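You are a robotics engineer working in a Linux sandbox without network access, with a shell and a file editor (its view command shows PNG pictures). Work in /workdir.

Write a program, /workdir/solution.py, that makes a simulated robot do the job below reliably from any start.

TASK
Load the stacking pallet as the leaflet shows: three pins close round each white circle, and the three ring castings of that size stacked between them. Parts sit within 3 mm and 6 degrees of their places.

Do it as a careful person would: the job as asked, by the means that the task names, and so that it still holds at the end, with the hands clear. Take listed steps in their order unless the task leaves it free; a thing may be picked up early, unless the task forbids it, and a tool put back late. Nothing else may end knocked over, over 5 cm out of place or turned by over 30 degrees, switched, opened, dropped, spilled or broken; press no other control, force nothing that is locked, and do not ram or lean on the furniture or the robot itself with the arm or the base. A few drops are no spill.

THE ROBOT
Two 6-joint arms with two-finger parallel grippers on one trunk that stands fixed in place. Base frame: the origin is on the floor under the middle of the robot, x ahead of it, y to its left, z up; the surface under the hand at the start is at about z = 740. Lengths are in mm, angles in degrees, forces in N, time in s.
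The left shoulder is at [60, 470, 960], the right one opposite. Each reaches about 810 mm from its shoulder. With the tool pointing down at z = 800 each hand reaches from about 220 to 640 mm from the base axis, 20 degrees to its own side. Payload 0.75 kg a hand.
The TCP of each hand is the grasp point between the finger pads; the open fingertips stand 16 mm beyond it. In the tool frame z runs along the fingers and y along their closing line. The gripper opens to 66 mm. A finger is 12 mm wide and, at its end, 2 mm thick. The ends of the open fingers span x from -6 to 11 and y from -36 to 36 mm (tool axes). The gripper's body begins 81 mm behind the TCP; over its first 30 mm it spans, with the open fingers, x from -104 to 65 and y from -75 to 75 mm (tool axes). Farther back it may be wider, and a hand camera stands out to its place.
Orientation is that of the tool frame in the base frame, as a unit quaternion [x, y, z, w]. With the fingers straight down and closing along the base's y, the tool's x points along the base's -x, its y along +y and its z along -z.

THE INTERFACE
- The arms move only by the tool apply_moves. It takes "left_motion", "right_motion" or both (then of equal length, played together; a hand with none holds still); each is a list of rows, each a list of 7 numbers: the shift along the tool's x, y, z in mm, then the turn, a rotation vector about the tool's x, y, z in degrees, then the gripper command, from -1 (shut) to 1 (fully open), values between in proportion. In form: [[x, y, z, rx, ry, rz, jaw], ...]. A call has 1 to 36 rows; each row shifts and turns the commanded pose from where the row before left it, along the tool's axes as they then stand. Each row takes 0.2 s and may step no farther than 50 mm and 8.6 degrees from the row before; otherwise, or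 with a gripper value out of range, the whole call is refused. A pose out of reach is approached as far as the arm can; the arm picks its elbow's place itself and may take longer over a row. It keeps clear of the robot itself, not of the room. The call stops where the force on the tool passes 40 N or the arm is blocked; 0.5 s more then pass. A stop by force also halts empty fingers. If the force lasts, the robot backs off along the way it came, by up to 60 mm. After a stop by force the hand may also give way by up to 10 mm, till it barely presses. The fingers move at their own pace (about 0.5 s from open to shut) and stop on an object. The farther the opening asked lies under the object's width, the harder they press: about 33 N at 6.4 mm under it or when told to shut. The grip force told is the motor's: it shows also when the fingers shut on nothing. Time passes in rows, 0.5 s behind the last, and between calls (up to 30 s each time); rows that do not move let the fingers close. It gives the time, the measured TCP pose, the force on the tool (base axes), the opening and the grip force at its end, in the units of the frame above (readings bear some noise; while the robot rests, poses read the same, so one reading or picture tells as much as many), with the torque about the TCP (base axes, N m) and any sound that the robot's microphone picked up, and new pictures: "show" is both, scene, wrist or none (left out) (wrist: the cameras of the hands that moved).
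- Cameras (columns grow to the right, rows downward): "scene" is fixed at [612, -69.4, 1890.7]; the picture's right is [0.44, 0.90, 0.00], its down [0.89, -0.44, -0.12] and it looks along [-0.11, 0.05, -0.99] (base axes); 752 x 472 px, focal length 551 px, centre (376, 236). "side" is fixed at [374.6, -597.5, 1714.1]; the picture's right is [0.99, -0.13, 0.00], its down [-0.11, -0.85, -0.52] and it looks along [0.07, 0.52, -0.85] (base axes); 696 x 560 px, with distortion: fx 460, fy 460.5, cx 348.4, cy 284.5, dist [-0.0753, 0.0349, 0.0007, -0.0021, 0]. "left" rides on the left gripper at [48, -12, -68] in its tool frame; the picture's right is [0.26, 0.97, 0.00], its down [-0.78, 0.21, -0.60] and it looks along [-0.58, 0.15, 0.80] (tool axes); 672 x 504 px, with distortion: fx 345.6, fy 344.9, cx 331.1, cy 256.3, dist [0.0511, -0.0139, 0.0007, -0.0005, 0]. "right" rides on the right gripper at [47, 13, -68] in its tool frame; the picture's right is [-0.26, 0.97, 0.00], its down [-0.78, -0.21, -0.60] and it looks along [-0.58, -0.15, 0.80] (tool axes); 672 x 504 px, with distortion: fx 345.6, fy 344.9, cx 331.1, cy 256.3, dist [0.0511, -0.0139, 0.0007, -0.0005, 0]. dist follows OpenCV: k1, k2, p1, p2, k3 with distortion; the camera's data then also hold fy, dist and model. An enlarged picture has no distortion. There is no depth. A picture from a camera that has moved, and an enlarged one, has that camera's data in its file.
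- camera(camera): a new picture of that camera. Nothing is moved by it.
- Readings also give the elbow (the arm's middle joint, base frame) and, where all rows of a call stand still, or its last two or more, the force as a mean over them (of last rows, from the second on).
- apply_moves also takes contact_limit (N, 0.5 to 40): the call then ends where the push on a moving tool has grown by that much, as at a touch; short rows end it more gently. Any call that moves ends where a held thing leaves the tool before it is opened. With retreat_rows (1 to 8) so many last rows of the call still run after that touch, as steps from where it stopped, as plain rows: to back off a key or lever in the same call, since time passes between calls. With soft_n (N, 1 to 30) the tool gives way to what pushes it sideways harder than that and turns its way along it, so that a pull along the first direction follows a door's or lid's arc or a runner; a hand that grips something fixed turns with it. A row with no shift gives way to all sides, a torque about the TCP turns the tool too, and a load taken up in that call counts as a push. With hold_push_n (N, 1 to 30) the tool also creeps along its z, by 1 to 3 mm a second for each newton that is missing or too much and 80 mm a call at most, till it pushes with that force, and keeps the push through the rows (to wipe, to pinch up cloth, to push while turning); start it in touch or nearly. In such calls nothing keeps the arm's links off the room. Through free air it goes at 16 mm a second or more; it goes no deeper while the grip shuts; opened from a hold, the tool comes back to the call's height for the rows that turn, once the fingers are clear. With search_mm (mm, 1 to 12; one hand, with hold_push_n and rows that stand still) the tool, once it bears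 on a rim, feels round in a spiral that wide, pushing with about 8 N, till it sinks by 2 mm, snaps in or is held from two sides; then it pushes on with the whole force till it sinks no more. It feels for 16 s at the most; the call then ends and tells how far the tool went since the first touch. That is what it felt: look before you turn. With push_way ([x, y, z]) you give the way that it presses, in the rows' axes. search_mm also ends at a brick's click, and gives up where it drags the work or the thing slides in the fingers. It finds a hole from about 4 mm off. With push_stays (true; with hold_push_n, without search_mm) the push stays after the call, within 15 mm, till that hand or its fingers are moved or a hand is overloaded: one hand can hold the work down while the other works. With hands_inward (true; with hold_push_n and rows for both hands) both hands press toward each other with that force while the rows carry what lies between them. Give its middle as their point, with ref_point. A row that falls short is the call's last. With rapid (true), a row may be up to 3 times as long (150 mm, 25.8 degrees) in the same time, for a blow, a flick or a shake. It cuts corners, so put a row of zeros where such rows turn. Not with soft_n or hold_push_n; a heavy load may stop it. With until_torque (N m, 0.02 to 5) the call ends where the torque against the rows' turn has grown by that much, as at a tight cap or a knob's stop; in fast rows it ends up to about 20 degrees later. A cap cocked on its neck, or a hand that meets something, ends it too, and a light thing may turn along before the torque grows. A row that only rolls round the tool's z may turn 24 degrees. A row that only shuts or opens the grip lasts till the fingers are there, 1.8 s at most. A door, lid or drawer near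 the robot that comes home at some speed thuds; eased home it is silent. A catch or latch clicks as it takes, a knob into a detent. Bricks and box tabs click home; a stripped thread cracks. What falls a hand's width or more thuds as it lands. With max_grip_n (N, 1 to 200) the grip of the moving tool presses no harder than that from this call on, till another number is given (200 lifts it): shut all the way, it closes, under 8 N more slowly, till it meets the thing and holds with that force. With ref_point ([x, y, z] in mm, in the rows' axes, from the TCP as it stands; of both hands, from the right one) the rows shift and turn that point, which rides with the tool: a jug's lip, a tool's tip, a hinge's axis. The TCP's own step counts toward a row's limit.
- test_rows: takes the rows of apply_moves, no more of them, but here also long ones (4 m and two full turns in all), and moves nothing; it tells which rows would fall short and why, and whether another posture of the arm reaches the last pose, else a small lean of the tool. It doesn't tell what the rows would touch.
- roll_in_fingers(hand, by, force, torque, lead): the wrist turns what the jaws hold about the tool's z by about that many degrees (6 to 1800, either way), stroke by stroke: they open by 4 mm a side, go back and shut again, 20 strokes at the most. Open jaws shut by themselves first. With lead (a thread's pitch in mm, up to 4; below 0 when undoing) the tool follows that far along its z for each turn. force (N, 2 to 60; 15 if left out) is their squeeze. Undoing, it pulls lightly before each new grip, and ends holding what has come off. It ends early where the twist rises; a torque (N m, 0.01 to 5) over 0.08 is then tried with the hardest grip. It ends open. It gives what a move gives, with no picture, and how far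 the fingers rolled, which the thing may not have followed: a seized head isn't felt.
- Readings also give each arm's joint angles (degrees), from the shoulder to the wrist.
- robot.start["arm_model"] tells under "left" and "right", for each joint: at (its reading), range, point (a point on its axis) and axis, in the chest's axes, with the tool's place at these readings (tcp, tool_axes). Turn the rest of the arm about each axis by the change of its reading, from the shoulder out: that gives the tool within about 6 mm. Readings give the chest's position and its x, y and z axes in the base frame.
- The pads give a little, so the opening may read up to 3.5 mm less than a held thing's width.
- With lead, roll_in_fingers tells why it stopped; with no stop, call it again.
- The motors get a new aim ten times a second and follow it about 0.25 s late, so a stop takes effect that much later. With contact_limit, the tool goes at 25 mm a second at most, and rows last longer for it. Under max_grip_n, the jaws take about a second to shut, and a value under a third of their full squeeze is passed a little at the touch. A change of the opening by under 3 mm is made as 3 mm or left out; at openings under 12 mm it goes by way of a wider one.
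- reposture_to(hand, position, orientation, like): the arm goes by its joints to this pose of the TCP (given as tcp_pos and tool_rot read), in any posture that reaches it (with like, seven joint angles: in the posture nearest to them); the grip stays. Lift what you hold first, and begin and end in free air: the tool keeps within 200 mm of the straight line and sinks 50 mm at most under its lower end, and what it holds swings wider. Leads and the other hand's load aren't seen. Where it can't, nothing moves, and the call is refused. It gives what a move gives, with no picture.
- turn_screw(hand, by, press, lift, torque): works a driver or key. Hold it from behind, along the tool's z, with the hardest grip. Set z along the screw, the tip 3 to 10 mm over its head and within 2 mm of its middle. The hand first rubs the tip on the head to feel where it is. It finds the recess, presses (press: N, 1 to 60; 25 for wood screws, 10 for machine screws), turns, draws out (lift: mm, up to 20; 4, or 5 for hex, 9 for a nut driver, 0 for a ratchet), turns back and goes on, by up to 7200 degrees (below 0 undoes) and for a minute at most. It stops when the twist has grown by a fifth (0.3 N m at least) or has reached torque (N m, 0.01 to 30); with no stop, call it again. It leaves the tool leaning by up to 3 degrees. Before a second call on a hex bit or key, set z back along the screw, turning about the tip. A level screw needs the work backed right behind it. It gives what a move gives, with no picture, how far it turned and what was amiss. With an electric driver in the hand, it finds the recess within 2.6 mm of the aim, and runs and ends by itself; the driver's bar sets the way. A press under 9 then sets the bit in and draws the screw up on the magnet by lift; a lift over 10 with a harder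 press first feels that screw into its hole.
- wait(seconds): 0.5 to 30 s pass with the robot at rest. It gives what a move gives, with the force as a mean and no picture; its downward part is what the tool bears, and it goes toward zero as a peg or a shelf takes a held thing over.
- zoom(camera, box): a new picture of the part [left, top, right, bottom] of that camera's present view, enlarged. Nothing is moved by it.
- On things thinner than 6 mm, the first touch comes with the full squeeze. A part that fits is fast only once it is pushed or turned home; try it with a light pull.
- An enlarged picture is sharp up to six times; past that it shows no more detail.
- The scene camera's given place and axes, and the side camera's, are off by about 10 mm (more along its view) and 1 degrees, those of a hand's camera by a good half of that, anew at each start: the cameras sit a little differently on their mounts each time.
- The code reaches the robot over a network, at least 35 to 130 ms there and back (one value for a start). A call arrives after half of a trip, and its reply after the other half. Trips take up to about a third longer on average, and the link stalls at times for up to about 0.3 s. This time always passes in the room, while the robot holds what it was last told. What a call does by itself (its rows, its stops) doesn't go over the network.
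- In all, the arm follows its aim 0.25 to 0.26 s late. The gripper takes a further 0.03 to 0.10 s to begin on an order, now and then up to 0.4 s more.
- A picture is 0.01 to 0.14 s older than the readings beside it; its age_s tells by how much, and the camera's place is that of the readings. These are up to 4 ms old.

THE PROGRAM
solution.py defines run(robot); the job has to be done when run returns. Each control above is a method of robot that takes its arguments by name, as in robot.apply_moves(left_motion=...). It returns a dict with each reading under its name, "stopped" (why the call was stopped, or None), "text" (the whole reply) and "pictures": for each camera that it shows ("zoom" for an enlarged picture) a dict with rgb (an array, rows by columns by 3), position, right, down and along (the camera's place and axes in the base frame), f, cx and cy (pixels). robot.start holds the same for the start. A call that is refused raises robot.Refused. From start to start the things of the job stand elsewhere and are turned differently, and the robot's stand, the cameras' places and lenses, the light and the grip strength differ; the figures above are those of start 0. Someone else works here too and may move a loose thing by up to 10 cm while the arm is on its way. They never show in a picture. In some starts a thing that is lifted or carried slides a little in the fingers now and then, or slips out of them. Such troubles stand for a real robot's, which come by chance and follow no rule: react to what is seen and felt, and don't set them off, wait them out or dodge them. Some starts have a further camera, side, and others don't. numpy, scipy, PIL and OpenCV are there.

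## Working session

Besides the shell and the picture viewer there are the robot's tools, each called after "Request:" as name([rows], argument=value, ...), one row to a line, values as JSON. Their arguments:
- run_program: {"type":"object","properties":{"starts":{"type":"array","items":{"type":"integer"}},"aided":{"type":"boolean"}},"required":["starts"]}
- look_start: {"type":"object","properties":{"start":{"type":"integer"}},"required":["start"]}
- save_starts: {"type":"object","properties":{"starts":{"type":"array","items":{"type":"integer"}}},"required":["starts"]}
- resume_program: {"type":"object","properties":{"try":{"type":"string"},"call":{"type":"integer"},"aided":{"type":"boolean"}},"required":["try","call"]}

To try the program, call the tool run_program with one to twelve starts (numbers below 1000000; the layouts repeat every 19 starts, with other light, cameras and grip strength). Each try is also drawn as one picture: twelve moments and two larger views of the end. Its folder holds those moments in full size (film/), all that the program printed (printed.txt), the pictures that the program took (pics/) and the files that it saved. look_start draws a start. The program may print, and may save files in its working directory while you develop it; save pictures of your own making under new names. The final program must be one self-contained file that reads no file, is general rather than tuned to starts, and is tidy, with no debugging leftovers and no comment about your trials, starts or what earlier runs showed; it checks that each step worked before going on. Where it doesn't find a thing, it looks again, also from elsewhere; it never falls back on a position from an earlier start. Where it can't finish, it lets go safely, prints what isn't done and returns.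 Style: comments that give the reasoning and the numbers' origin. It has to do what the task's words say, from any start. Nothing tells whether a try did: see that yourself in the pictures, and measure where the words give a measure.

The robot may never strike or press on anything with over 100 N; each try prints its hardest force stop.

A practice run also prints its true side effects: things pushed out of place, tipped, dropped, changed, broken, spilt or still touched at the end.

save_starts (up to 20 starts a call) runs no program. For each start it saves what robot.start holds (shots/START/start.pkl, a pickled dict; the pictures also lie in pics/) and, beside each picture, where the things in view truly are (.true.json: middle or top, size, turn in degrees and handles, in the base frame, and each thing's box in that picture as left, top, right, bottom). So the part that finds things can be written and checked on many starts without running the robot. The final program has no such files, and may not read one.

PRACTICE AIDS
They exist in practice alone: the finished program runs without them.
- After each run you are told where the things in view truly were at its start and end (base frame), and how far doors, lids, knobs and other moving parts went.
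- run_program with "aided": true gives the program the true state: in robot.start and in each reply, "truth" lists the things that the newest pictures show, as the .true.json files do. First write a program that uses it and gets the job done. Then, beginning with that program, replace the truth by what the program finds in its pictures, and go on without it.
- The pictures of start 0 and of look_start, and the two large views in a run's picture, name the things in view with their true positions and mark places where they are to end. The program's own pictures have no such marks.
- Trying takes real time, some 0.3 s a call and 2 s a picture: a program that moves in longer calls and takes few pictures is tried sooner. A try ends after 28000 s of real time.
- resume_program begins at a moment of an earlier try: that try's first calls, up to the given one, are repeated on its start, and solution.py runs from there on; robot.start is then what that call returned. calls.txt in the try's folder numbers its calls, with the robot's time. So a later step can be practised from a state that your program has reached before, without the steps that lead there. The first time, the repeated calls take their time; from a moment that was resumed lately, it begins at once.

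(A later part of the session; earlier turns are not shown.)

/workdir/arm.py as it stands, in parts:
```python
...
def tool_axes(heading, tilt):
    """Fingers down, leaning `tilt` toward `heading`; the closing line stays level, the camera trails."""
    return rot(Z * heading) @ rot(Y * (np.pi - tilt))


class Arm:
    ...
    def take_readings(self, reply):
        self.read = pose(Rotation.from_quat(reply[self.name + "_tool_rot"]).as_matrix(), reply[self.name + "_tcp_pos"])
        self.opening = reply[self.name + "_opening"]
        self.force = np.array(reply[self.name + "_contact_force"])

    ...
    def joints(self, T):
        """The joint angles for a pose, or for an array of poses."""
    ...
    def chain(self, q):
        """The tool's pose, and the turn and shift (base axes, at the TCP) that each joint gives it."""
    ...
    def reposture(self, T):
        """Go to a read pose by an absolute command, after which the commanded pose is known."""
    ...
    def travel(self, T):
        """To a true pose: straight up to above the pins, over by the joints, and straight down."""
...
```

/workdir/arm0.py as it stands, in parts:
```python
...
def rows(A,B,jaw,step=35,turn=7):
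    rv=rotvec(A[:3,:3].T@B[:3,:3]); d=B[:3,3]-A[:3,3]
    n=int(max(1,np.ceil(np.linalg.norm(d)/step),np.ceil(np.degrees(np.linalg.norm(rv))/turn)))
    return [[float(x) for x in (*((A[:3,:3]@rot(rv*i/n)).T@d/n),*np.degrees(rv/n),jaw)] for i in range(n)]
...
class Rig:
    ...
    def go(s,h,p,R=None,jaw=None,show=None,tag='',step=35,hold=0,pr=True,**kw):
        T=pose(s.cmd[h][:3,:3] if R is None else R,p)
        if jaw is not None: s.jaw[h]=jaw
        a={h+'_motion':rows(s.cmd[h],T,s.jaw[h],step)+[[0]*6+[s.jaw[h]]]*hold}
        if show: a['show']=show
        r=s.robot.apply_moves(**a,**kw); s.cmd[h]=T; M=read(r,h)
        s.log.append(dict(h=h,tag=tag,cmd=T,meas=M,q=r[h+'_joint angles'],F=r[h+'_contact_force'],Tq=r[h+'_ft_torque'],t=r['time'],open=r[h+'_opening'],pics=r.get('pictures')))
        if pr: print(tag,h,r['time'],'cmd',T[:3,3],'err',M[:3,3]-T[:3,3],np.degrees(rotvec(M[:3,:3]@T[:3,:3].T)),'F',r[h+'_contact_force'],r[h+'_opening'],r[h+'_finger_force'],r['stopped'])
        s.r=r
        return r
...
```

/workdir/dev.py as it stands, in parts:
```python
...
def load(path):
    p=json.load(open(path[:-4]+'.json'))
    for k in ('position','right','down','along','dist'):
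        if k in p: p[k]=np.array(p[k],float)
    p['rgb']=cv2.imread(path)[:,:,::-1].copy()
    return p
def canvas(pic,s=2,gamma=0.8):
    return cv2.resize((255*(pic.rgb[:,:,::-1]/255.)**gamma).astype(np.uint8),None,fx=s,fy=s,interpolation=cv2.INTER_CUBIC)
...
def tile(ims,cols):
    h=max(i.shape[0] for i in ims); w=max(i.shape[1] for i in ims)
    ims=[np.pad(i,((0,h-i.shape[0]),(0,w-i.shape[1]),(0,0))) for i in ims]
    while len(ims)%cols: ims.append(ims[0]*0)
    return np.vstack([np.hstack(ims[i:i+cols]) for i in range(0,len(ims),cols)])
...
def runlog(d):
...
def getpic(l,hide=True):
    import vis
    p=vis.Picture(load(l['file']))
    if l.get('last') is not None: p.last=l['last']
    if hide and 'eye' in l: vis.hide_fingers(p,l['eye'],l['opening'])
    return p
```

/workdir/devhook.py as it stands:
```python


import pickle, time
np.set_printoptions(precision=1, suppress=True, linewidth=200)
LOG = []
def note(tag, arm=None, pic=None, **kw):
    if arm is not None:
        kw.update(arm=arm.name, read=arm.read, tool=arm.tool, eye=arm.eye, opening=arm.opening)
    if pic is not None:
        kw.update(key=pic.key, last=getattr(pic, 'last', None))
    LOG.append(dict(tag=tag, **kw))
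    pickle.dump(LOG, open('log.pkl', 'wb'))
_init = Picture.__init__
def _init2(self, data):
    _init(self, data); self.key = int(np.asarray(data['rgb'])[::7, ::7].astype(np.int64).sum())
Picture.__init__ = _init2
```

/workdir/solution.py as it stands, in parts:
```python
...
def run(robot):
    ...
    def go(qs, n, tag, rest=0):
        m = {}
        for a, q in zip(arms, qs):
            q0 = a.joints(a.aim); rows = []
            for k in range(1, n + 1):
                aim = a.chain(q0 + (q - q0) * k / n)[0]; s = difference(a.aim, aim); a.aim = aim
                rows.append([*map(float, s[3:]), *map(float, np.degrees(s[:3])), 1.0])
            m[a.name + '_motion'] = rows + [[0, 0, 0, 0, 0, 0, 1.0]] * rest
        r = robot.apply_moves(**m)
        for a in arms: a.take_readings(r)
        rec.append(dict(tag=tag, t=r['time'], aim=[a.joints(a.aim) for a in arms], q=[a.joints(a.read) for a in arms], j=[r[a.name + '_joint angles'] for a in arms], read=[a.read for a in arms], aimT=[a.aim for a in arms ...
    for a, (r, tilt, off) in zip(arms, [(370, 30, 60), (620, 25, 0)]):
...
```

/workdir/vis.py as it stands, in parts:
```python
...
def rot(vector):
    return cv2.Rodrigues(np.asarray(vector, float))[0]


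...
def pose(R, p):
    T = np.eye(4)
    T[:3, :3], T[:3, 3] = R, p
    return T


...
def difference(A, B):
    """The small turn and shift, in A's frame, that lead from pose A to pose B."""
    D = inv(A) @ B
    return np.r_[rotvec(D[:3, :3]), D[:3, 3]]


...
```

```bash
cd /workdir; cat > t3.py <<'EOF'
from dev import *
R=pickle.load(open('runs/011_start6/rec.pkl','rb'))
arm=1
b=R[0]
for r in R:
    if r['tag'][0] in (0,1,2,4):
        j=r['tag'][0]
        print(j,'%-5s'%r['tag'][1],'%5.2f'%np.degrees(r['aim'][arm]-b['q'][arm])[j],np.degrees(r['q'][arm]-b['q'][arm]),np.delete(np.subtract(r['j'][arm],b['j'][arm]),2))
EOF
python3 t3.py
```

```text
0 pre   -0.38 [0. 0. 0. 0. 0. 0.] [0. 0. 0. 0. 0. 0.]
0 up     2.62 [ 2.45  0.04 -0.04  0.   -0.33 -0.07] [ 2.5  0.1 -0.3 -0.1 -0.2  0.1]
0 still  2.62 [ 2.47  0.12 -0.19  0.01 -0.14 -0.04] [ 2.5  0.1 -0.3  0.  -0.1  0. ]
0 step   2.47 [ 2.49  0.11 -0.19  0.04 -0.14 -0.16] [ 2.5  0.1 -0.3  0.  -0.1 -0.2]
0 step   2.32 [ 2.48  0.08 -0.11 -0.07 -0.16 -0.23] [ 2.5  0.1 -0.3 -0.1  0.  -0.2]
0 step   2.17 [ 2.48  0.11 -0.19 -0.05 -0.   -0.24] [ 2.5  0.1 -0.3  0.   0.  -0.2]
0 step   2.02 [ 2.33  0.15 -0.22  0.1  -0.25 -0.34] [ 2.3  0.1 -0.3  0.1 -0.3 -0.2]
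0 step   1.87 [ 2.32  0.12 -0.16 -0.12 -0.38 -0.01] [ 2.3  0.1 -0.3  0.  -0.3 -0.2]
0 step   1.72 [ 2.06  0.09 -0.01  0.05 -0.39 -0.36] [ 2.1  0.1 -0.3  0.  -0.2 -0.2]
0 step   1.57 [ 1.86  0.12 -0.11 -0.05 -0.28 -0.26] [ 1.8  0.1 -0.3  0.  -0.2 -0.3]
0 step   1.42 [ 1.8   0.17 -0.22  0.03 -0.11 -0.47] [ 1.8  0.2 -0.3 -0.1 -0.1 -0.3]
0 step   1.27 [ 1.6   0.14 -0.18 -0.07 -0.   -0.28] [ 1.6  0.2 -0.3 -0.1  0.  -0.3]
0 step   1.12 [ 1.38  0.17 -0.23  0.11 -0.13 -0.35] [ 1.4  0.2 -0.3  0.1 -0.1 -0.3]
0 step   0.97 [ 1.32  0.21 -0.24  0.02  0.   -0.35] [ 1.3  0.2 -0.3  0.   0.  -0.3]
0 step   0.82 [ 1.12  0.2  -0.25  0.06  0.   -0.33] [ 1.1  0.2 -0.3  0.   0.  -0.3]
0 back   1.12 [ 1.13  0.22 -0.26 -0.09  0.02 -0.26] [ 1.1  0.2 -0.3 -0.1  0.  -0.2]
1 pre   -2.28 [ 1.15  0.18 -0.33  0.13 -0.01 -0.23] [ 1.1  0.1 -0.3  0.2 -0.1 -0.2]
1 up     0.72 [ 1.08  1.53 -0.26  0.17  0.11 -0.37] [ 1.1  1.5 -0.3  0.   0.  -0.2]
1 still  0.72 [ 1.08  1.54 -0.25  0.17  0.09 -0.37] [ 1.1  1.5 -0.3  0.   0.  -0.2]
1 step   0.57 [ 1.12  1.59 -0.36  0.01  0.16 -0.26] [ 1.1  1.6 -0.3  0.   0.  -0.2]
1 step   0.42 [ 1.14  1.62 -0.14 -0.16 -0.2  -0.18] [ 1.1  1.6 -0.1 -0.1 -0.3 -0.2]
1 step   0.27 [ 1.13  1.55 -0.01 -0.14 -0.13 -0.18] [ 1.1  1.5 -0.1 -0.1 -0.1 -0.2]
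1 step   0.12 [ 1.13  1.64 -0.35  0.12 -0.02 -0.3 ] [ 1.1  1.5 -0.3  0.1 -0.1 -0.2]
1 step  -0.03 [ 1.14  1.59 -0.26  0.12 -0.06 -0.29] [ 1.1  1.5 -0.3  0.1 -0.1 -0.2]
1 step  -0.18 [ 1.12  1.58 -0.28  0.15  0.07 -0.32] [ 1.1  1.5 -0.3  0.1  0.1 -0.2]
1 step  -0.33 [ 1.16  1.57 -0.27 -0.05 -0.15 -0.21] [ 1.1  1.5 -0.3  0.  -0.1 -0.2]
1 step  -0.48 [ 1.12  1.59 -0.33  0.04  0.14 -0.39] [ 1.1  1.5 -0.3 -0.1  0.1 -0.2]
1 step  -0.63 [ 1.11  1.51 -0.25  0.1  -0.23 -0.33] [ 1.1  1.5 -0.3  0.  -0.3 -0.2]
1 step  -0.78 [ 1.13  1.42 -0.12  0.07 -0.39 -0.3 ] [ 1.1  1.5 -0.3  0.1 -0.3 -0.2]
1 step  -0.93 [ 1.12  1.28 -0.33  0.05 -0.14 -0.3 ] [ 1.1  1.2 -0.3 -0.1 -0.3 -0.2]
1 step  -1.08 [ 1.11  1.17 -0.14  0.06 -0.23 -0.31] [ 1.1  1.2 -0.3 -0.1 -0.1 -0.2]
1 step  -1.23 [ 1.17  0.88 -0.17 -0.08 -0.38 -0.09] [ 1.1  0.9 -0.2  0.  -0.4 -0.2]
1 step  -1.38 [ 1.12  0.86 -0.14  0.14 -0.29 -0.35] [ 1.1  0.8 -0.2  0.  -0.3 -0.2]
1 step  -1.53 [ 1.14  0.8  -0.07  0.04  0.08 -0.28] [ 1.1  0.8 -0.2  0.1  0.1 -0.2]
1 step  -1.68 [ 1.17  0.78 -0.3  -0.15  0.1  -0.17] [ 1.1  0.7 -0.3 -0.1  0.  -0.2]
1 back  -0.78 [ 1.16  0.66 -0.04 -0.09 -0.53 -0.23] [ 1.1  0.7 -0.2  0.  -0.4 -0.2]
2 pre   -2.09 [ 1.13  0.74 -0.95 -0.04 -0.41 -0.3 ] [ 1.1  0.7 -0.9 -0.1 -0.5 -0.2]
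2 up     0.91 [ 1.14  0.7   0.88 -0.02 -0.29 -0.23] [ 1.1  0.7  0.8  0.  -0.3 -0.2]
2 still  0.91 [ 1.14  0.68  0.93 -0.02 -0.33 -0.22] [ 1.1  0.7  0.8  0.  -0.3 -0.2]
2 step   0.76 [ 1.13  0.63  1.05  0.04 -0.28 -0.38] [ 1.1  0.7  0.9  0.  -0.1 -0.2]
2 step   0.61 [ 1.17  0.67  0.93 -0.05  0.29 -0.29] [ 1.1  0.7  0.8  0.   0.3 -0.2]
2 step   0.46 [ 1.13  0.71  0.83  0.17  0.19 -0.2 ] [ 1.1  0.6  0.8  0.2  0.1 -0.2]
2 step   0.31 [ 1.16  0.66  0.46  0.12  0.37 -0.16] [ 1.1  0.6  0.4  0.2  0.4 -0.2]
2 step   0.16 [ 1.14  0.64  0.38 -0.31  0.06 -0.23] [ 1.1  0.7  0.2 -0.3  0.2 -0.2]
2 step   0.01 [ 1.12  0.78  0.07 -0.25  0.34 -0.4 ] [ 1.1  0.7  0.2 -0.3  0.2 -0.2]
2 step  -0.14 [ 1.1   0.67  0.23 -0.08 -0.32 -0.39] [ 1.1  0.7  0.2 -0.2 -0.4 -0.2]
2 step  -0.29 [ 1.13  0.6   0.38 -0.23 -0.28 -0.29] [ 1.1  0.6  0.2 -0.2 -0.2 -0.2]
2 step  -0.44 [ 1.15  0.6   0.36 -0.23 -0.26 -0.27] [ 1.1  0.6  0.2 -0.2 -0.2 -0.2]
2 step  -0.59 [ 1.1   0.65  0.22  0.05 -0.2  -0.33] [ 1.1  0.6  0.2  0.  -0.3 -0.2]
2 step  -0.74 [ 1.11  0.6   0.29  0.04 -0.22 -0.32] [ 1.1  0.6  0.2  0.  -0.2 -0.2]
2 step  -0.89 [ 1.11  0.72 -0.65  0.02  0.49 -0.31] [ 1.1  0.6 -0.5  0.   0.3 -0.2]
2 step  -1.04 [ 1.13  0.64 -0.49  0.08  0.16 -0.21] [ 1.1  0.6 -0.6  0.1  0.2 -0.2]
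2 step  -1.19 [ 1.12  0.59 -0.44  0.04 -0.3  -0.33] [ 1.1  0.6 -0.6  0.  -0.3 -0.2]
2 step  -1.34 [ 1.12  0.61 -0.49  0.04 -0.27 -0.33] [ 1.1  0.6 -0.6  0.  -0.3 -0.2]
2 step  -1.49 [ 1.14  0.62 -1.07 -0.01  0.05 -0.3 ] [ 1.1  0.6 -1.2  0.   0.1 -0.2]
2 back  -0.59 [ 1.14  0.65 -0.65 -0.14 -0.24 -0.22] [ 1.1  0.6 -0.7 -0.1 -0.3 -0.2]
4 pre   -1.88 [ 1.12  0.59 -0.2  -0.26 -1.46 -0.22] [ 1.1  0.6 -0.3 -0.3 -1.4 -0.1]
4 up     1.12 [ 1.12  0.55  0.05  0.01  0.79 -0.26] [ 1.1  0.6 -0.1  0.   0.8 -0.2]
4 still  1.12 [ 1.15  0.5   0.18 -0.04  0.72 -0.1 ] [ 1.1  0.6  0.   0.   0.9 -0.2]
4 step   0.97 [ 1.12  0.6  -0.01  0.07  1.14 -0.29] [ 1.1  0.6  0.   0.   1.1 -0.2]
4 step   0.82 [ 1.14  0.59 -0.02 -0.08  1.17 -0.2 ] [ 1.1  0.6  0.  -0.1  1.1 -0.2]
4 step   0.67 [ 1.14  0.59 -0.02 -0.08  1.17 -0.2 ] [ 1.1  0.6  0.  -0.1  1.1 -0.2]
4 step   0.52 [ 1.12  0.53  0.21 -0.05  0.3  -0.25] [ 1.1  0.6  0.  -0.1  0.4 -0.2]
4 step   0.37 [ 1.11  0.53  0.3  -0.09 -0.01 -0.24] [ 1.1  0.5  0.2 -0.2  0.  -0.2]
4 step   0.22 [ 1.11  0.51  0.32 -0.06  0.1  -0.26] [ 1.1  0.5  0.2 -0.2  0.2 -0.2]
4 step   0.07 [ 1.13  0.58  0.17 -0.17  0.42 -0.19] [ 1.1  0.5  0.1 -0.2  0.4 -0.2]
4 step  -0.08 [ 1.14  0.6   0.11 -0.09  0.33 -0.1 ] [ 1.1  0.5  0.1 -0.1  0.3 -0.2]
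4 step  -0.23 [ 1.14  0.56  0.08 -0.08  0.29 -0.22] [ 1.1  0.5  0.  -0.1  0.3 -0.2]
4 step  -0.38 [ 1.14  0.57  0.09 -0.22 -0.55 -0.19] [ 1.1  0.5  0.  -0.2 -0.5 -0.1]
4 step  -0.53 [ 1.14  0.57  0.09 -0.22 -0.55 -0.19] [ 1.1  0.5  0.  -0.2 -0.5 -0.1]
4 step  -0.68 [ 1.14  0.56  0.08 -0.22 -0.53 -0.19] [ 1.1  0.5  0.  -0.2 -0.5 -0.1]
4 back  -0.38 [ 1.16  0.47  0.42 -0.25 -0.9  -0.15] [ 1.1  0.5  0.2 -0.2 -0.8 -0.1]
```

```bash
cd /workdir; cat > t4.py <<'EOF'
from dev import *
import vis
from vis import *
L=runlog('runs/008_start0')
print([(i,l['tag']) for i,l in enumerate(L)][:40])
ims=[]
for i in (4,5,7,10,11,12, 21,22,23,32,33,34):
    l=L[i]; pic=getpic(l); im=canvas(pic,1); cv2.putText(im,f"{i} {l['tag']}",(5,20),0,0.7,(0,0,255),2); ims.append(im[:400,60:600])
cv2.imwrite('v/a.png',tile(ims,3))
EOF
python3 t4.py
```

```text
[(0, 'scene'), (1, 'first'), (2, 'first'), (3, 'block'), (4, 'block'), (5, 'pregrip'), (6, 'grip'), (7, 'lift'), (8, 'pallet'), (9, 'pallet'), (10, 'hover'), (11, 'in'), (12, 'out'), (13, 'block'), (14, 'block'), (15, 'pregrip'), (16, 'grip'), (17, 'lift'), (18, 'pallet'), (19, 'pallet'), (20, 'hover'), (21, 'in'), (22, 'out'), (23, 'block'), (24, 'block'), (25, 'pregrip'), (26, 'grip'), (27, 'lift'), (28, 'pallet'), (29, 'pallet'), (30, 'hover'), (31, 'in'), (32, 'out'), (33, 'ring'), (34, 'ring'), (35, 'pregrip'), (36, 'grip'), (37, 'lift'), (38, 'pallet'), (39, 'pallet')]
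```

View /workdir/v/a.png

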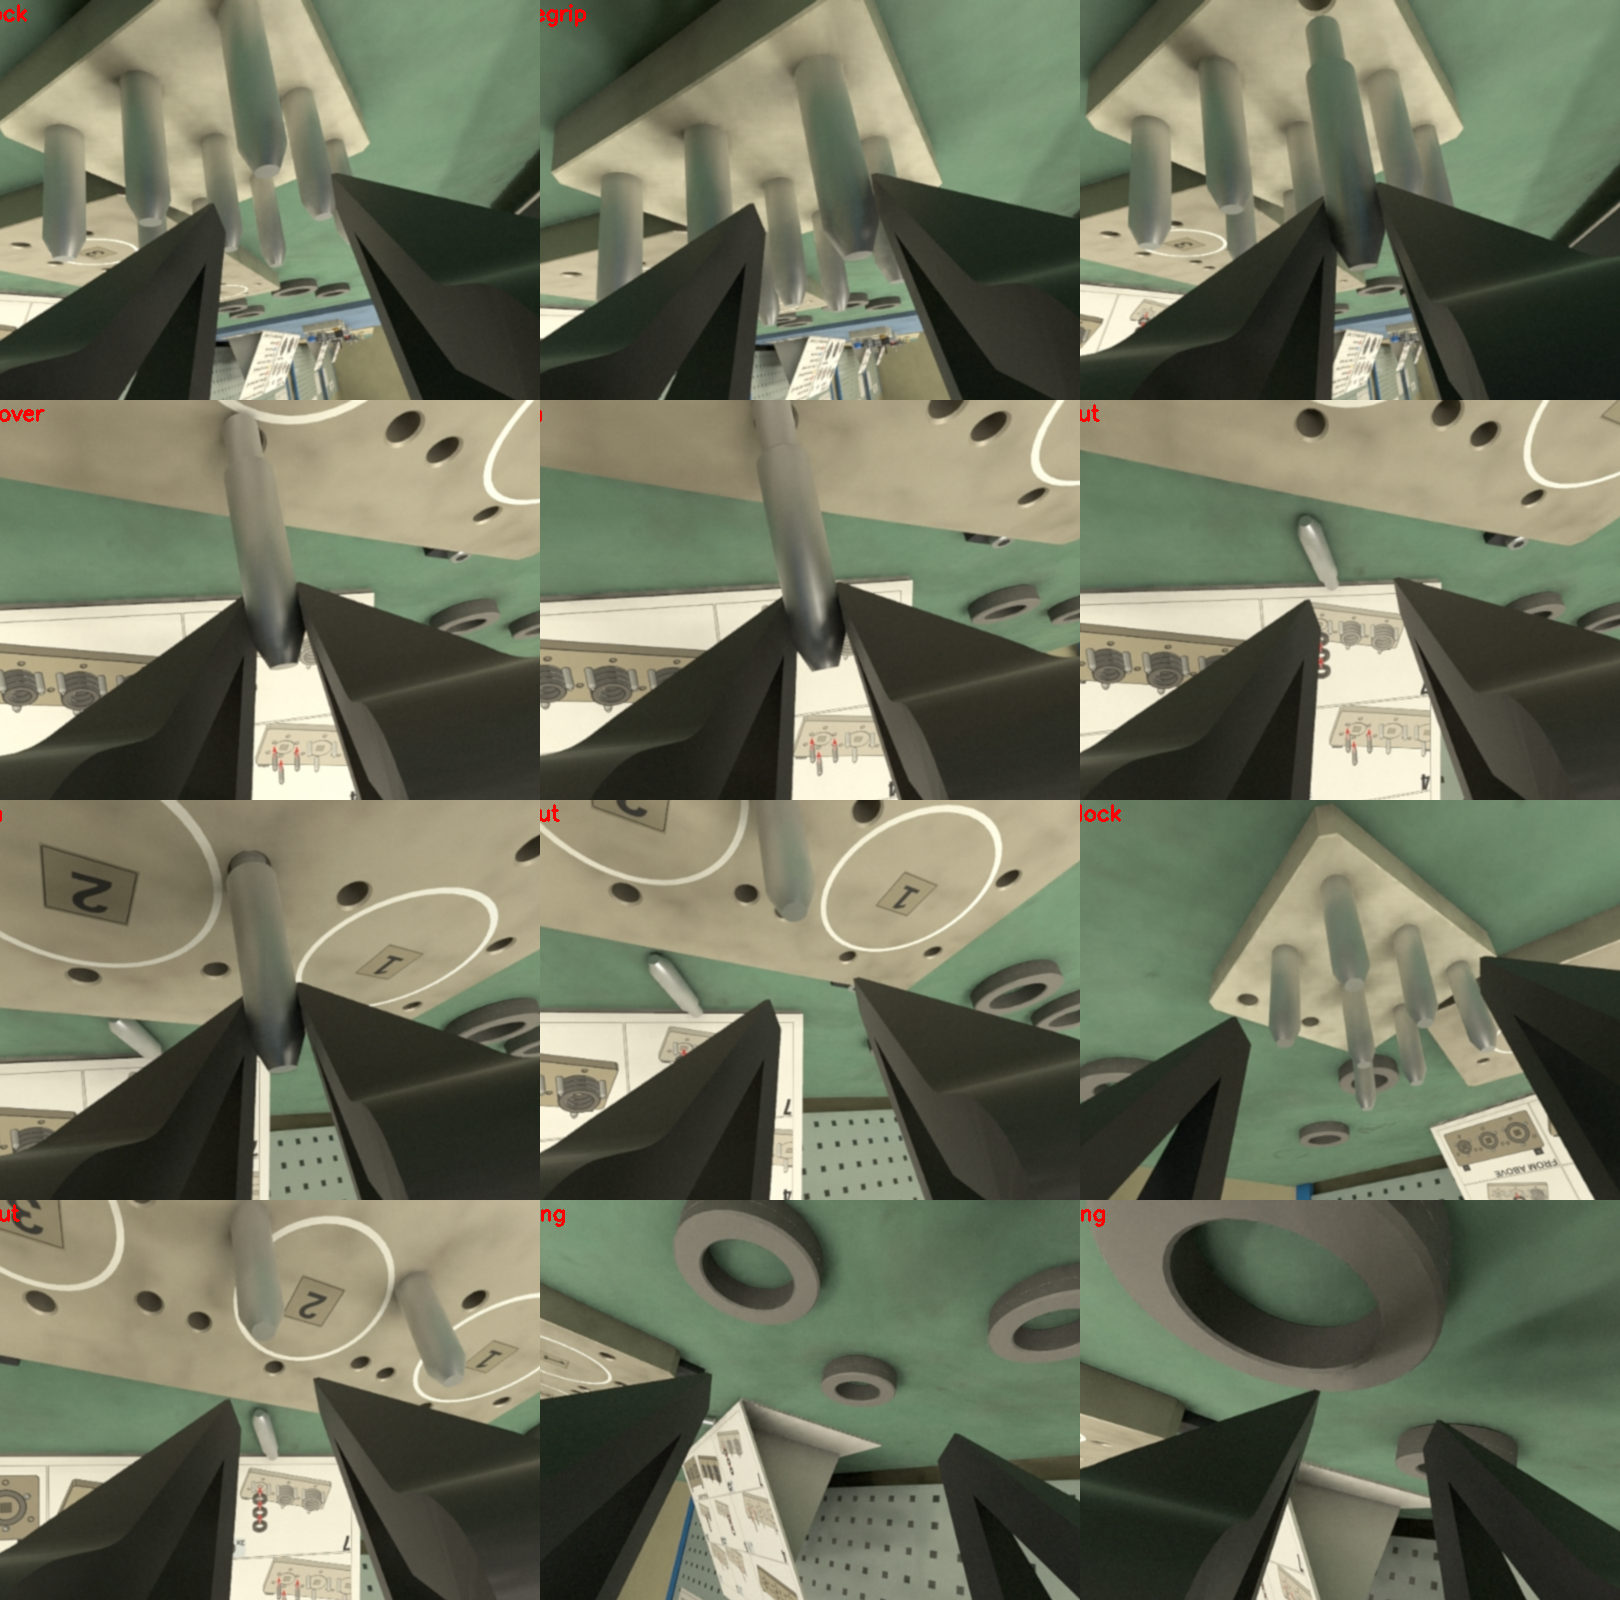

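```bash
cd /workdir; cat > exp.py <<'EOF'
def run(robot):
    arms = [Arm(robot, 'left'), Arm(robot, 'right')]
    for a in arms: a.reposture(a.read)
    rec = []
    def log(r, tag):
        for a in arms: a.take_readings(r)
        rec.append(dict(tag=tag, t=r['time'], aim=[a.joints(a.aim) for a in arms], q=[a.joints(a.read) for a in arms], j=[r[a.name + '_joint angles'] for a in arms], read=[a.read for a in arms], aimT=[a.aim for a in arms], F=[a.force for a in arms],
             tau=[a.chain(a.joints(a.read))[1].T @ np.r_[r[a.name + '_ft_torque'], a.force / 1000] for a in arms], text=r['text']))
    def go(qs, n, tag, rest=0):
        m = {}
        for a, q in zip(arms, qs):
            q0 = a.joints(a.aim); rows = []
            for k in range(1, n + 1):
                aim = a.chain(q0 + (q - q0) * k / n)[0]; s = difference(a.aim, aim); a.aim = aim
                rows.append([*map(float, s[3:]), *map(float, np.degrees(s[:3])), 1.0])
            m[a.name + '_motion'] = rows + [[0, 0, 0, 0, 0, 0, 1.0]] * rest
        log(robot.apply_moves(**m), tag)
    def jump(qs, tag):
        for a, q in zip(arms, qs):
            a.aim = a.chain(q)[0]
            r = robot.reposture_to(hand=a.name, position=a.aim[:3, 3].tolist(), orientation=Rotation.from_matrix(a.aim[:3, :3]).as_quat().tolist())
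        log(r, tag)
    for a, (r, tilt, off) in zip(arms, [(370, 30, 60), (620, 25, 0)]):
        b = a.outward * -0.3
        a.travel(pose(tool_axes(b + np.radians(off), np.radians(tilt)), a.shoulder * [1, 1, 0] + rot(Z * b) @ X * r + Z * 890))
    base = [a.joints(a.aim) for a in arms]
    for j in (2,):
        at = lambda d: [b + np.radians(d) * np.eye(6)[j] for b in base]
        go(at(-1.5), 3, (j, 'pre')); go(at(1.5), 5, (j, 'up'), 3); go(at(1.5), 3, (j, 'still')); log(robot.wait(seconds=5), (j, 'wait'))
        for d in np.arange(1.35, -1.5, -0.15): go(at(d), 1, (j, 'step'), 5)
        go(at(1.5), 5, (j, 'up'), 3)
        for d in np.arange(1.35, -1.5, -0.15): jump(at(d), (j, 'rep'))
        go(at(1.5), 5, (j, 'up'), 3)
        for d in np.arange(1.35, -1.5, -0.15): go(at(d), 6, (j, 'slow'), 2)
    pickle.dump(rec, open('rec.pkl', 'wb'))
EOF
cat vis.py arm.py plan.py devhook.py exp.py > solution.py
```

```text
(no output)
```

Request:
run_program(starts=[6])

```text
start 6: the program ran to its end; ended at 131 s after 86 calls; force stops 0; side effects: none; picture: runs/012_start6/film.png
truly, at the start (base frame, mm): locating pin middle [357.0, -230.0, 781.0], turned -92.0 degrees; locating pin middle [356.0, -274.0, 781.0], turned -92.0 degrees; locating pin middle [355.0, -318.0, 781.0], turned -92.0 degrees; locating pin middle [401.0, -231.0, 781.0], turned -92.0 degrees; locating pin middle [400.0, -275.0, 781.0], turned -92.0 degrees; locating pin middle [399.0, -319.0, 781.0], turned -92.0 degrees; locating pin middle [445.0, -232.0, 781.0], turned -92.0 degrees; locating pin middle [444.0, -276.0, 781.0], turned -92.0 degrees; locating pin middle [443.0, -320.0, 781.0], turned -92.0 degrees; large ring casting middle [394.0, 152.0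, 748.0], turned -64.0 degrees; large ring casting middle [576.0, 432.0, 748.0], turned -65.0 degrees; large ring casting middle [423.0, -435.0, 748.0], turned 77.0 degrees; medium ring casting middle [449.0, 295.0, 748.0], turned -78.0 degrees; medium ring casting middle [571.0, 300.0, 748.0], turned 155.0 degrees; medium ring casting middle [568.0, -412.0, 748.0], turned -23.0 degrees; small ring casting middle [730.0, 366.0, 748.0], turned -27.0 degrees
truly, at the end (base frame, mm): locating pin middle [357.0, -230.0, 781.0], turned -92.0 degrees; locating pin middle [356.0, -274.0, 781.0], turned -92.0 degrees; locating pin middle [355.0, -318.0, 781.0], turned -92.0 degrees; locating pin middle [401.0, -231.0, 781.0], turned -92.0 degrees; locating pin middle [400.0, -275.0, 781.0], turned -92.0 degrees; locating pin middle [399.0, -319.0, 781.0], turned -92.0 degrees; locating pin middle [445.0, -232.0, 781.0], turned -92.0 degrees; locating pin middle [444.0, -276.0, 781.0], turned -92.0 degrees; locating pin middle [443.0, -320.0, 781.0], turned -92.0 degrees; large ring casting middle [394.0, 152.0, 748.0], turned -64.0 degrees; large ring casting middle [576.0, 432.0, 748.0], turned -65.0 degrees; large ring casting middle [423.0, -435.0, 748.0], turned 77.0 degrees; medium ring casting middle [449.0, 295.0, 748.0], turned -78.0 degrees; medium ring casting middle [571.0, 300.0, 748.0], turned 155.0 degrees; medium ring casting middle [568.0, -412.0, 748.0], turned -23.0 degrees; small ring casting middle [730.0, 366.0, 748.0], turned -27.0 degrees
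```

```bash
cd /workdir; cat > t3.py <<'EOF'
from dev import *
R=pickle.load(open('runs/012_start6/rec.pkl','rb'))
arm=1
b=R[0]
print(R[5]['text'][:1500])
for r in R:
        j=r['tag'][0]
        print('%-5s'%r['tag'][1],'%5.2f'%np.degrees(r['aim'][arm]-b['q'][arm])[j],np.delete(np.subtract(r['j'][arm],b['j'][arm]),2),np.degrees(r['aim'][arm]-r['q'][arm])[[1,2,4]],r['tau'][arm])
EOF
python3 t3.py
```

```text
time: 24.9
left_tcp_pos: [404.6, 365.9, 884.8]
left_tool_rot: [-0.355, 0.9, 0.1, 0.234]
left_contact_force: [0.2, 0.1, -2.1]
left_mean force: [0.45, -0.8, -2.5]
left_ft_torque: [-0.02, -0.11, 0.02]
left_opening: 65.9
left_finger_force: 0.1
left_joint angles: [32.2, 6.7, 0.0, 123.1, -38.7, 49.9, 100.5]
left_elbow: [139.9, 420.1, 1251.1]
right_tcp_pos: [650.2, -288.5, 883.1]
right_tool_rot: [-0.144, 0.967, 0.03, 0.207]
right_contact_force: [-9.5, -3.6, -0.2]
right_mean force: [-8.79, -2.44, -0.36]
right_ft_torque: [0.01, -0.05, -0.06]
right_opening: 65.9
right_finger_force: 0.1
right_joint angles: [17.2, 42.2, 0.0, 62.5, -0.2, 51.1, 0.2]
right_elbow: [295.0, -397.0, 1142.0]
left joints allow a turn about the tool's z of: [270.0, -70.0]
right joints allow a turn about the tool's z of: [170.0, -170.0]
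chest position: [-0.1, 0.0, 960.2]
chest axes: [[1.0, 0.0, 0.0], [0.0, 1.0, 0.0], [0.0, 0.0, 1.0]]
pre   -0.53 [0. 0. 0. 0. 0. 0.] [-0.82 -0.53 -0.43] [1.22 1.56 3.1  0.34 1.97 0.05]
up     2.47 [-0.1  0.1  2.7  0.1 -0.2  0. ] [-0.93 -0.14 -0.2 ] [ 0.29 -1.18 -1.43  0.13 -0.7   0.07]
still  2.47 [-0.1  0.1  2.7  0.1 -0.3  0. ] [-0.9  -0.22 -0.16] [ 0.07 -0.52 -0.99  0.08 -0.56  0.06]
wait   2.47 [-0.1  0.1  2.8  0.1 -0.3  0. ] [-0.96 -0.32 -0.12] [ 0.72 -0.97 -1.02  0.19 -0.45  0.03]
step   2.32 [-0.1  0.1  2.8  0.1 -0.2 -0.1] [-0.99 -0.43 -0.25] [-0.17  0.03  0.59 -0.02  0.43  0.04]
step   2.17 [-0.1  0.1  2.6  0.1  0.1 -0.1] [-0.95 -0.52 -0.47] [-0.46  0.85  2.65 -0.09  1.81  0.05]
step   2.02 [-0.1  0.1  2.6  0.1 -0.2 -0.1] [-0.94 -0.68 -0.09] [-0.2  -0.39 -0.51 -0.03 -0.23  0.04]
step   1.87 [-0.1  0.2  2.6  0.1 -0.1 -0.1] [-1.01 -0.67 -0.34] [-0.09  0.47  1.49  0.02  0.99  0.05]
step   1.72 [-0.2  0.2  2.   0.1  0.3 -0.1] [-1.02 -0.21 -0.8 ] [0.33 0.81 2.34 0.11 1.57 0.02]
step   1.57 [-0.2  0.2  2.   0.1 -0.1 -0.1] [-1.   -0.41 -0.42] [0.11 0.3  0.68 0.11 0.49 0.07]
step   1.42 [-0.2  0.2  2.   0.1 -0.1 -0.1] [-1.01 -0.53 -0.43] [ 0.44 -0.06  0.53  0.17  0.49  0.06]
step   1.27 [-0.2  0.2  1.9  0.1 -0.2 -0.1] [-1.02 -0.67 -0.19] [-0.08 -0.12  0.25  0.06  0.3   0.09]
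step   1.12 [-0.2  0.2  1.8  0.1  0.  -0.1] [-0.97 -0.8  -0.26] [0.07 1.23 2.33 0.07 1.42 0.04]
step   0.97 [-0.2  0.2  1.8  0.3 -0.1 -0.8] [-1.04 -0.77 -0.37] [0.78 0.31 1.   0.22 0.76 0.05]
step   0.82 [-0.2  0.2  1.6  0.3  0.  -0.8] [-1.03 -0.85 -0.31] [0.22 0.79 2.09 0.06 1.38 0.03]
step   0.67 [-0.2  0.2  1.5  0.3 -0.4 -0.8] [-1.01 -0.95  0.06] [-0.38 -0.26 -0.57 -0.18 -0.33 -0.05]
step   0.52 [-0.3  0.2  1.5  0.3 -0.3 -0.8] [-1.04 -1.   -0.12] [ 0.77  1.02  1.8   0.1   1.07 -0.07]
step   0.37 [-0.3  0.2  1.2  0.3  0.  -0.7] [-1.06 -0.87 -0.37] [ 0.5   1.06  2.02  0.05  1.23 -0.07]
step   0.22 [-0.3  0.3  1.1  0.5 -0.3 -0.7] [-1.07 -0.85 -0.15] [0.42 0.89 1.31 0.09 0.8  0.03]
step   0.07 [-0.3  0.3  1.1  0.6 -0.3 -0.8] [-1.11 -0.9  -0.19] [0.17 0.64 1.09 0.06 0.65 0.04]
step  -0.08 [-0.3  0.3  1.   0.6 -0.3 -0.8] [-1.03 -1.17 -0.05] [0.01 0.59 1.12 0.01 0.68 0.04]
step  -0.23 [-0.3  0.3  0.5  0.1 -0.1 -0.8] [-1.07 -0.75 -0.29] [-0.01  0.16  0.82  0.04  0.65  0.01]
step  -0.38 [-0.3  0.3  0.5  0.1 -0.1 -0.8] [-1.11 -0.78 -0.36] [0.37 1.02 1.95 0.11 1.23 0.02]
up     2.47 [-0.3  0.3  2.4  0.2 -0.4 -0.8] [-1.04 -0.06  0.03] [-0.39 -0.82 -1.2  -0.09 -0.73 -0.  ]
rep    2.32 [-0.3  0.3  2.5  0.2 -0.1 -0.8] [-1.14 -0.06 -0.35] [ 0.06 -0.76 -0.32  0.03 -0.03 -0.01]
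rep    2.17 [-0.3  0.3  2.5  0.2  0.  -0.8] [-1.1  -0.31 -0.41] [-0.05  0.35  1.19 -0.02  0.8  -0.02]
rep    2.02 [-0.3  0.3  2.3  0.2  0.4 -0.8] [-1.11 -0.3  -0.81] [-0.59  0.87  2.28 -0.14  1.5  -0.  ]
rep    1.87 [-0.3  0.3  2.4  0.4 -0.5 -0.8] [-1.09 -0.67  0.15] [ 0.33 -0.74 -1.44  0.06 -0.87  0.03]
rep    1.72 [-0.3  0.3  2.5  0.4 -0.3 -0.8] [-1.08 -0.85  0.02] [-0.33  0.27  0.96 -0.11  0.63  0.01]
rep    1.57 [-0.3  0.3  2.2  0.4  0.  -0.8] [-1.03 -0.81 -0.22] [-0.02  0.95  2.16  0.01  1.38  0.03]
rep    1.42 [-0.3  0.3  2.1  0.4  0.  -0.8] [-1.08 -0.81 -0.32] [-0.18  0.51  1.34  0.03  0.88  0.05]
rep    1.27 [-0.3  0.3  2.   0.4  0.2 -0.8] [-1.11 -0.77 -0.48] [0.01 1.05 2.28 0.06 1.42 0.04]
rep    1.12 [-0.3  0.3  1.9  0.6 -0.1 -0.8] [-1.12 -0.85 -0.26] [-0.06  0.91  1.12 -0.05  0.64  0.  ]
rep    0.97 [-0.3  0.3  1.9  0.6 -0.1 -0.8] [-1.14 -0.9  -0.36] [0.13 0.83 1.97 0.12 1.27 0.08]
rep    0.82 [-0.4  0.3  1.8  0.1 -0.2 -0.8] [-1.17 -0.89 -0.3 ] [-0.5   1.22  1.5  -0.09  0.84  0.01]
rep    0.67 [-0.4  0.3  1.6  0.1 -0.2 -0.8] [-1.12 -1.   -0.15] [ 0.33  1.22  2.21  0.08  1.34 -0.02]
rep    0.52 [-0.4  0.3  1.5  0.2 -0.4 -0.8] [-1.18 -0.97 -0.02] [ 0.41 -0.46 -0.49  0.08 -0.21  0.  ]
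rep    0.37 [-0.4  0.3  1.2  0.3 -0.2 -0.8] [-1.17 -0.76 -0.28] [0.72 1.94 2.76 0.19 1.52 0.03]
rep    0.22 [-0.4  0.3  1.1  0.3 -0.1 -0.8] [-1.15 -0.9  -0.3 ] [0.28 1.07 1.75 0.05 1.02 0.01]
rep    0.07 [-0.4  0.3  0.9  0.5 -0.2 -0.8] [-1.12 -0.89 -0.1 ] [-0.24  0.06  0.74 -0.05  0.63  0.05]
rep   -0.08 [-0.4  0.3  0.8  0.5 -0.2 -0.8] [-1.14 -0.88 -0.23] [0.28 1.18 2.25 0.05 1.38 0.03]
rep   -0.23 [-0.4  0.3  0.5  0.5  0.  -0.8] [-1.17 -0.61 -0.51] [0.57 0.81 1.9  0.2  1.24 0.06]
rep   -0.38 [-0.4  0.4  0.1  0.5  0.3 -0.8] [-1.15 -0.48 -0.72] [0.7  1.13 2.08 0.21 1.32 0.02]
up     2.47 [-0.4  0.4  2.5  0.4 -0.2 -0.8] [-1.16 -0.11 -0.11] [ 0.13 -1.04 -1.51  0.1  -0.79  0.04]
slow   2.32 [-0.4  0.4  2.5  0.4  0.1 -0.8] [-1.18 -0.26 -0.45] [0.56 0.2  0.85 0.18 0.57 0.01]
slow   2.17 [-0.4  0.4  2.5  0.4  0.1 -0.8] [-1.19 -0.36 -0.48] [-0.38  0.07  0.84 -0.07  0.63  0.02]
slow   2.02 [-0.4  0.4  2.5  0.4 -0.1 -0.8] [-1.22 -0.42 -0.44] [ 0.18 -0.33 -0.42  0.08 -0.18  0.  ]
slow   1.87 [-0.4  0.4  2.4  0.4  0.1 -0.8] [-1.23 -0.49 -0.62] [0.17 0.92 1.58 0.08 0.9  0.02]
slow   1.72 [-0.4  0.4  2.   0.4  0.4 -0.8] [-1.21 -0.27 -0.91] [0.12 1.22 2.55 0.07 1.61 0.04]
slow   1.57 [-0.4  0.4  1.4  0.3  0.7 -0.8] [-1.25  0.25 -1.19] [-0.36  0.87  2.32 -0.04  1.55  0.02]
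slow   1.42 [-0.4  0.5  1.1  0.3  0.9 -0.8] [-1.24  0.26 -1.23] [-0.04  0.59  2.27 -0.    1.62 -0.01]
slow   1.27 [-0.4  0.5  1.1  0.2  0.5 -0.8] [-1.31  0.24 -0.96] [0.3  0.46 1.12 0.11 0.78 0.01]
slow   1.12 [-0.4  0.5  0.6  0.2  0.9 -0.8] [-1.33  0.5  -1.23] [0.04 1.15 2.72 0.04 1.78 0.02]
slow   0.97 [-0.4  0.6  0.2  0.2  1.2 -0.8] [-1.42  0.82 -1.61] [ 0.32  0.99  2.6   0.08  1.77 -0.02]
slow   0.82 [-0.4  0.8 -0.3  0.2  1.4 -0.8] [-1.58  0.99 -1.77] [0.33 0.42 2.3  0.12 1.73 0.02]
slow   0.67 [-0.4  0.8 -0.3  0.3  1.2 -0.8] [-1.58  0.86 -1.4 ] [0.22 0.46 1.88 0.02 1.36 0.01]
slow   0.52 [-0.4  0.9 -0.5  0.3  1.4 -0.8] [-1.65  0.96 -1.71] [-0.16  1.22  2.59 -0.06  1.67 -0.  ]
slow   0.37 [-0.4  0.9 -0.5  0.3  1.2 -0.8] [-1.67  0.9  -1.53] [-0.11  0.43  1.84  0.06  1.34  0.07]
slow   0.22 [-0.4  0.9 -0.9  0.3  1.4 -0.8] [-1.73  1.09 -1.84] [ 0.29  1.14  2.49  0.08  1.63 -0.02]
slow   0.07 [-0.4  0.9 -1.4  0.3  1.8 -0.8] [-1.79  1.52 -2.24] [-0.24  1.18  2.59 -0.07  1.7  -0.  ]
slow  -0.08 [-0.4  1.1 -1.9  0.1  1.5 -0.8] [-1.89  1.75 -1.81] [-0.59 -0.44  0.38 -0.08  0.49  0.04]
slow  -0.23 [-0.4  1.1 -1.9  0.1  1.6 -0.8] [-1.93  1.66 -1.97] [-0.23  0.55  1.78 -0.06  1.26 -0.01]
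slow  -0.38 [-0.4  1.1 -2.2  0.1  2.  -0.8] [-1.92  1.67 -2.25] [ 0.43  0.87  2.41  0.09  1.69 -0.01]
```

```bash
cd /workdir; cat > t4.py <<'EOF'
from dev import *
import vis
from vis import *
L=runlog('runs/008_start0')
ims=[]
for i in (7,17,27,10,20,30,8,18,28):
    l=L[i]; pic=getpic(l); im=canvas(pic,3); ims.append(im[:900,720:1240].copy()); cv2.putText(ims[-1],f"{i} {l['tag']}",(5,20),0,0.7,(0,0,255),2)
cv2.imwrite('v/a.png',tile(ims[:6],3))
EOF
python3 t4.py
```

```text
(no output)
```

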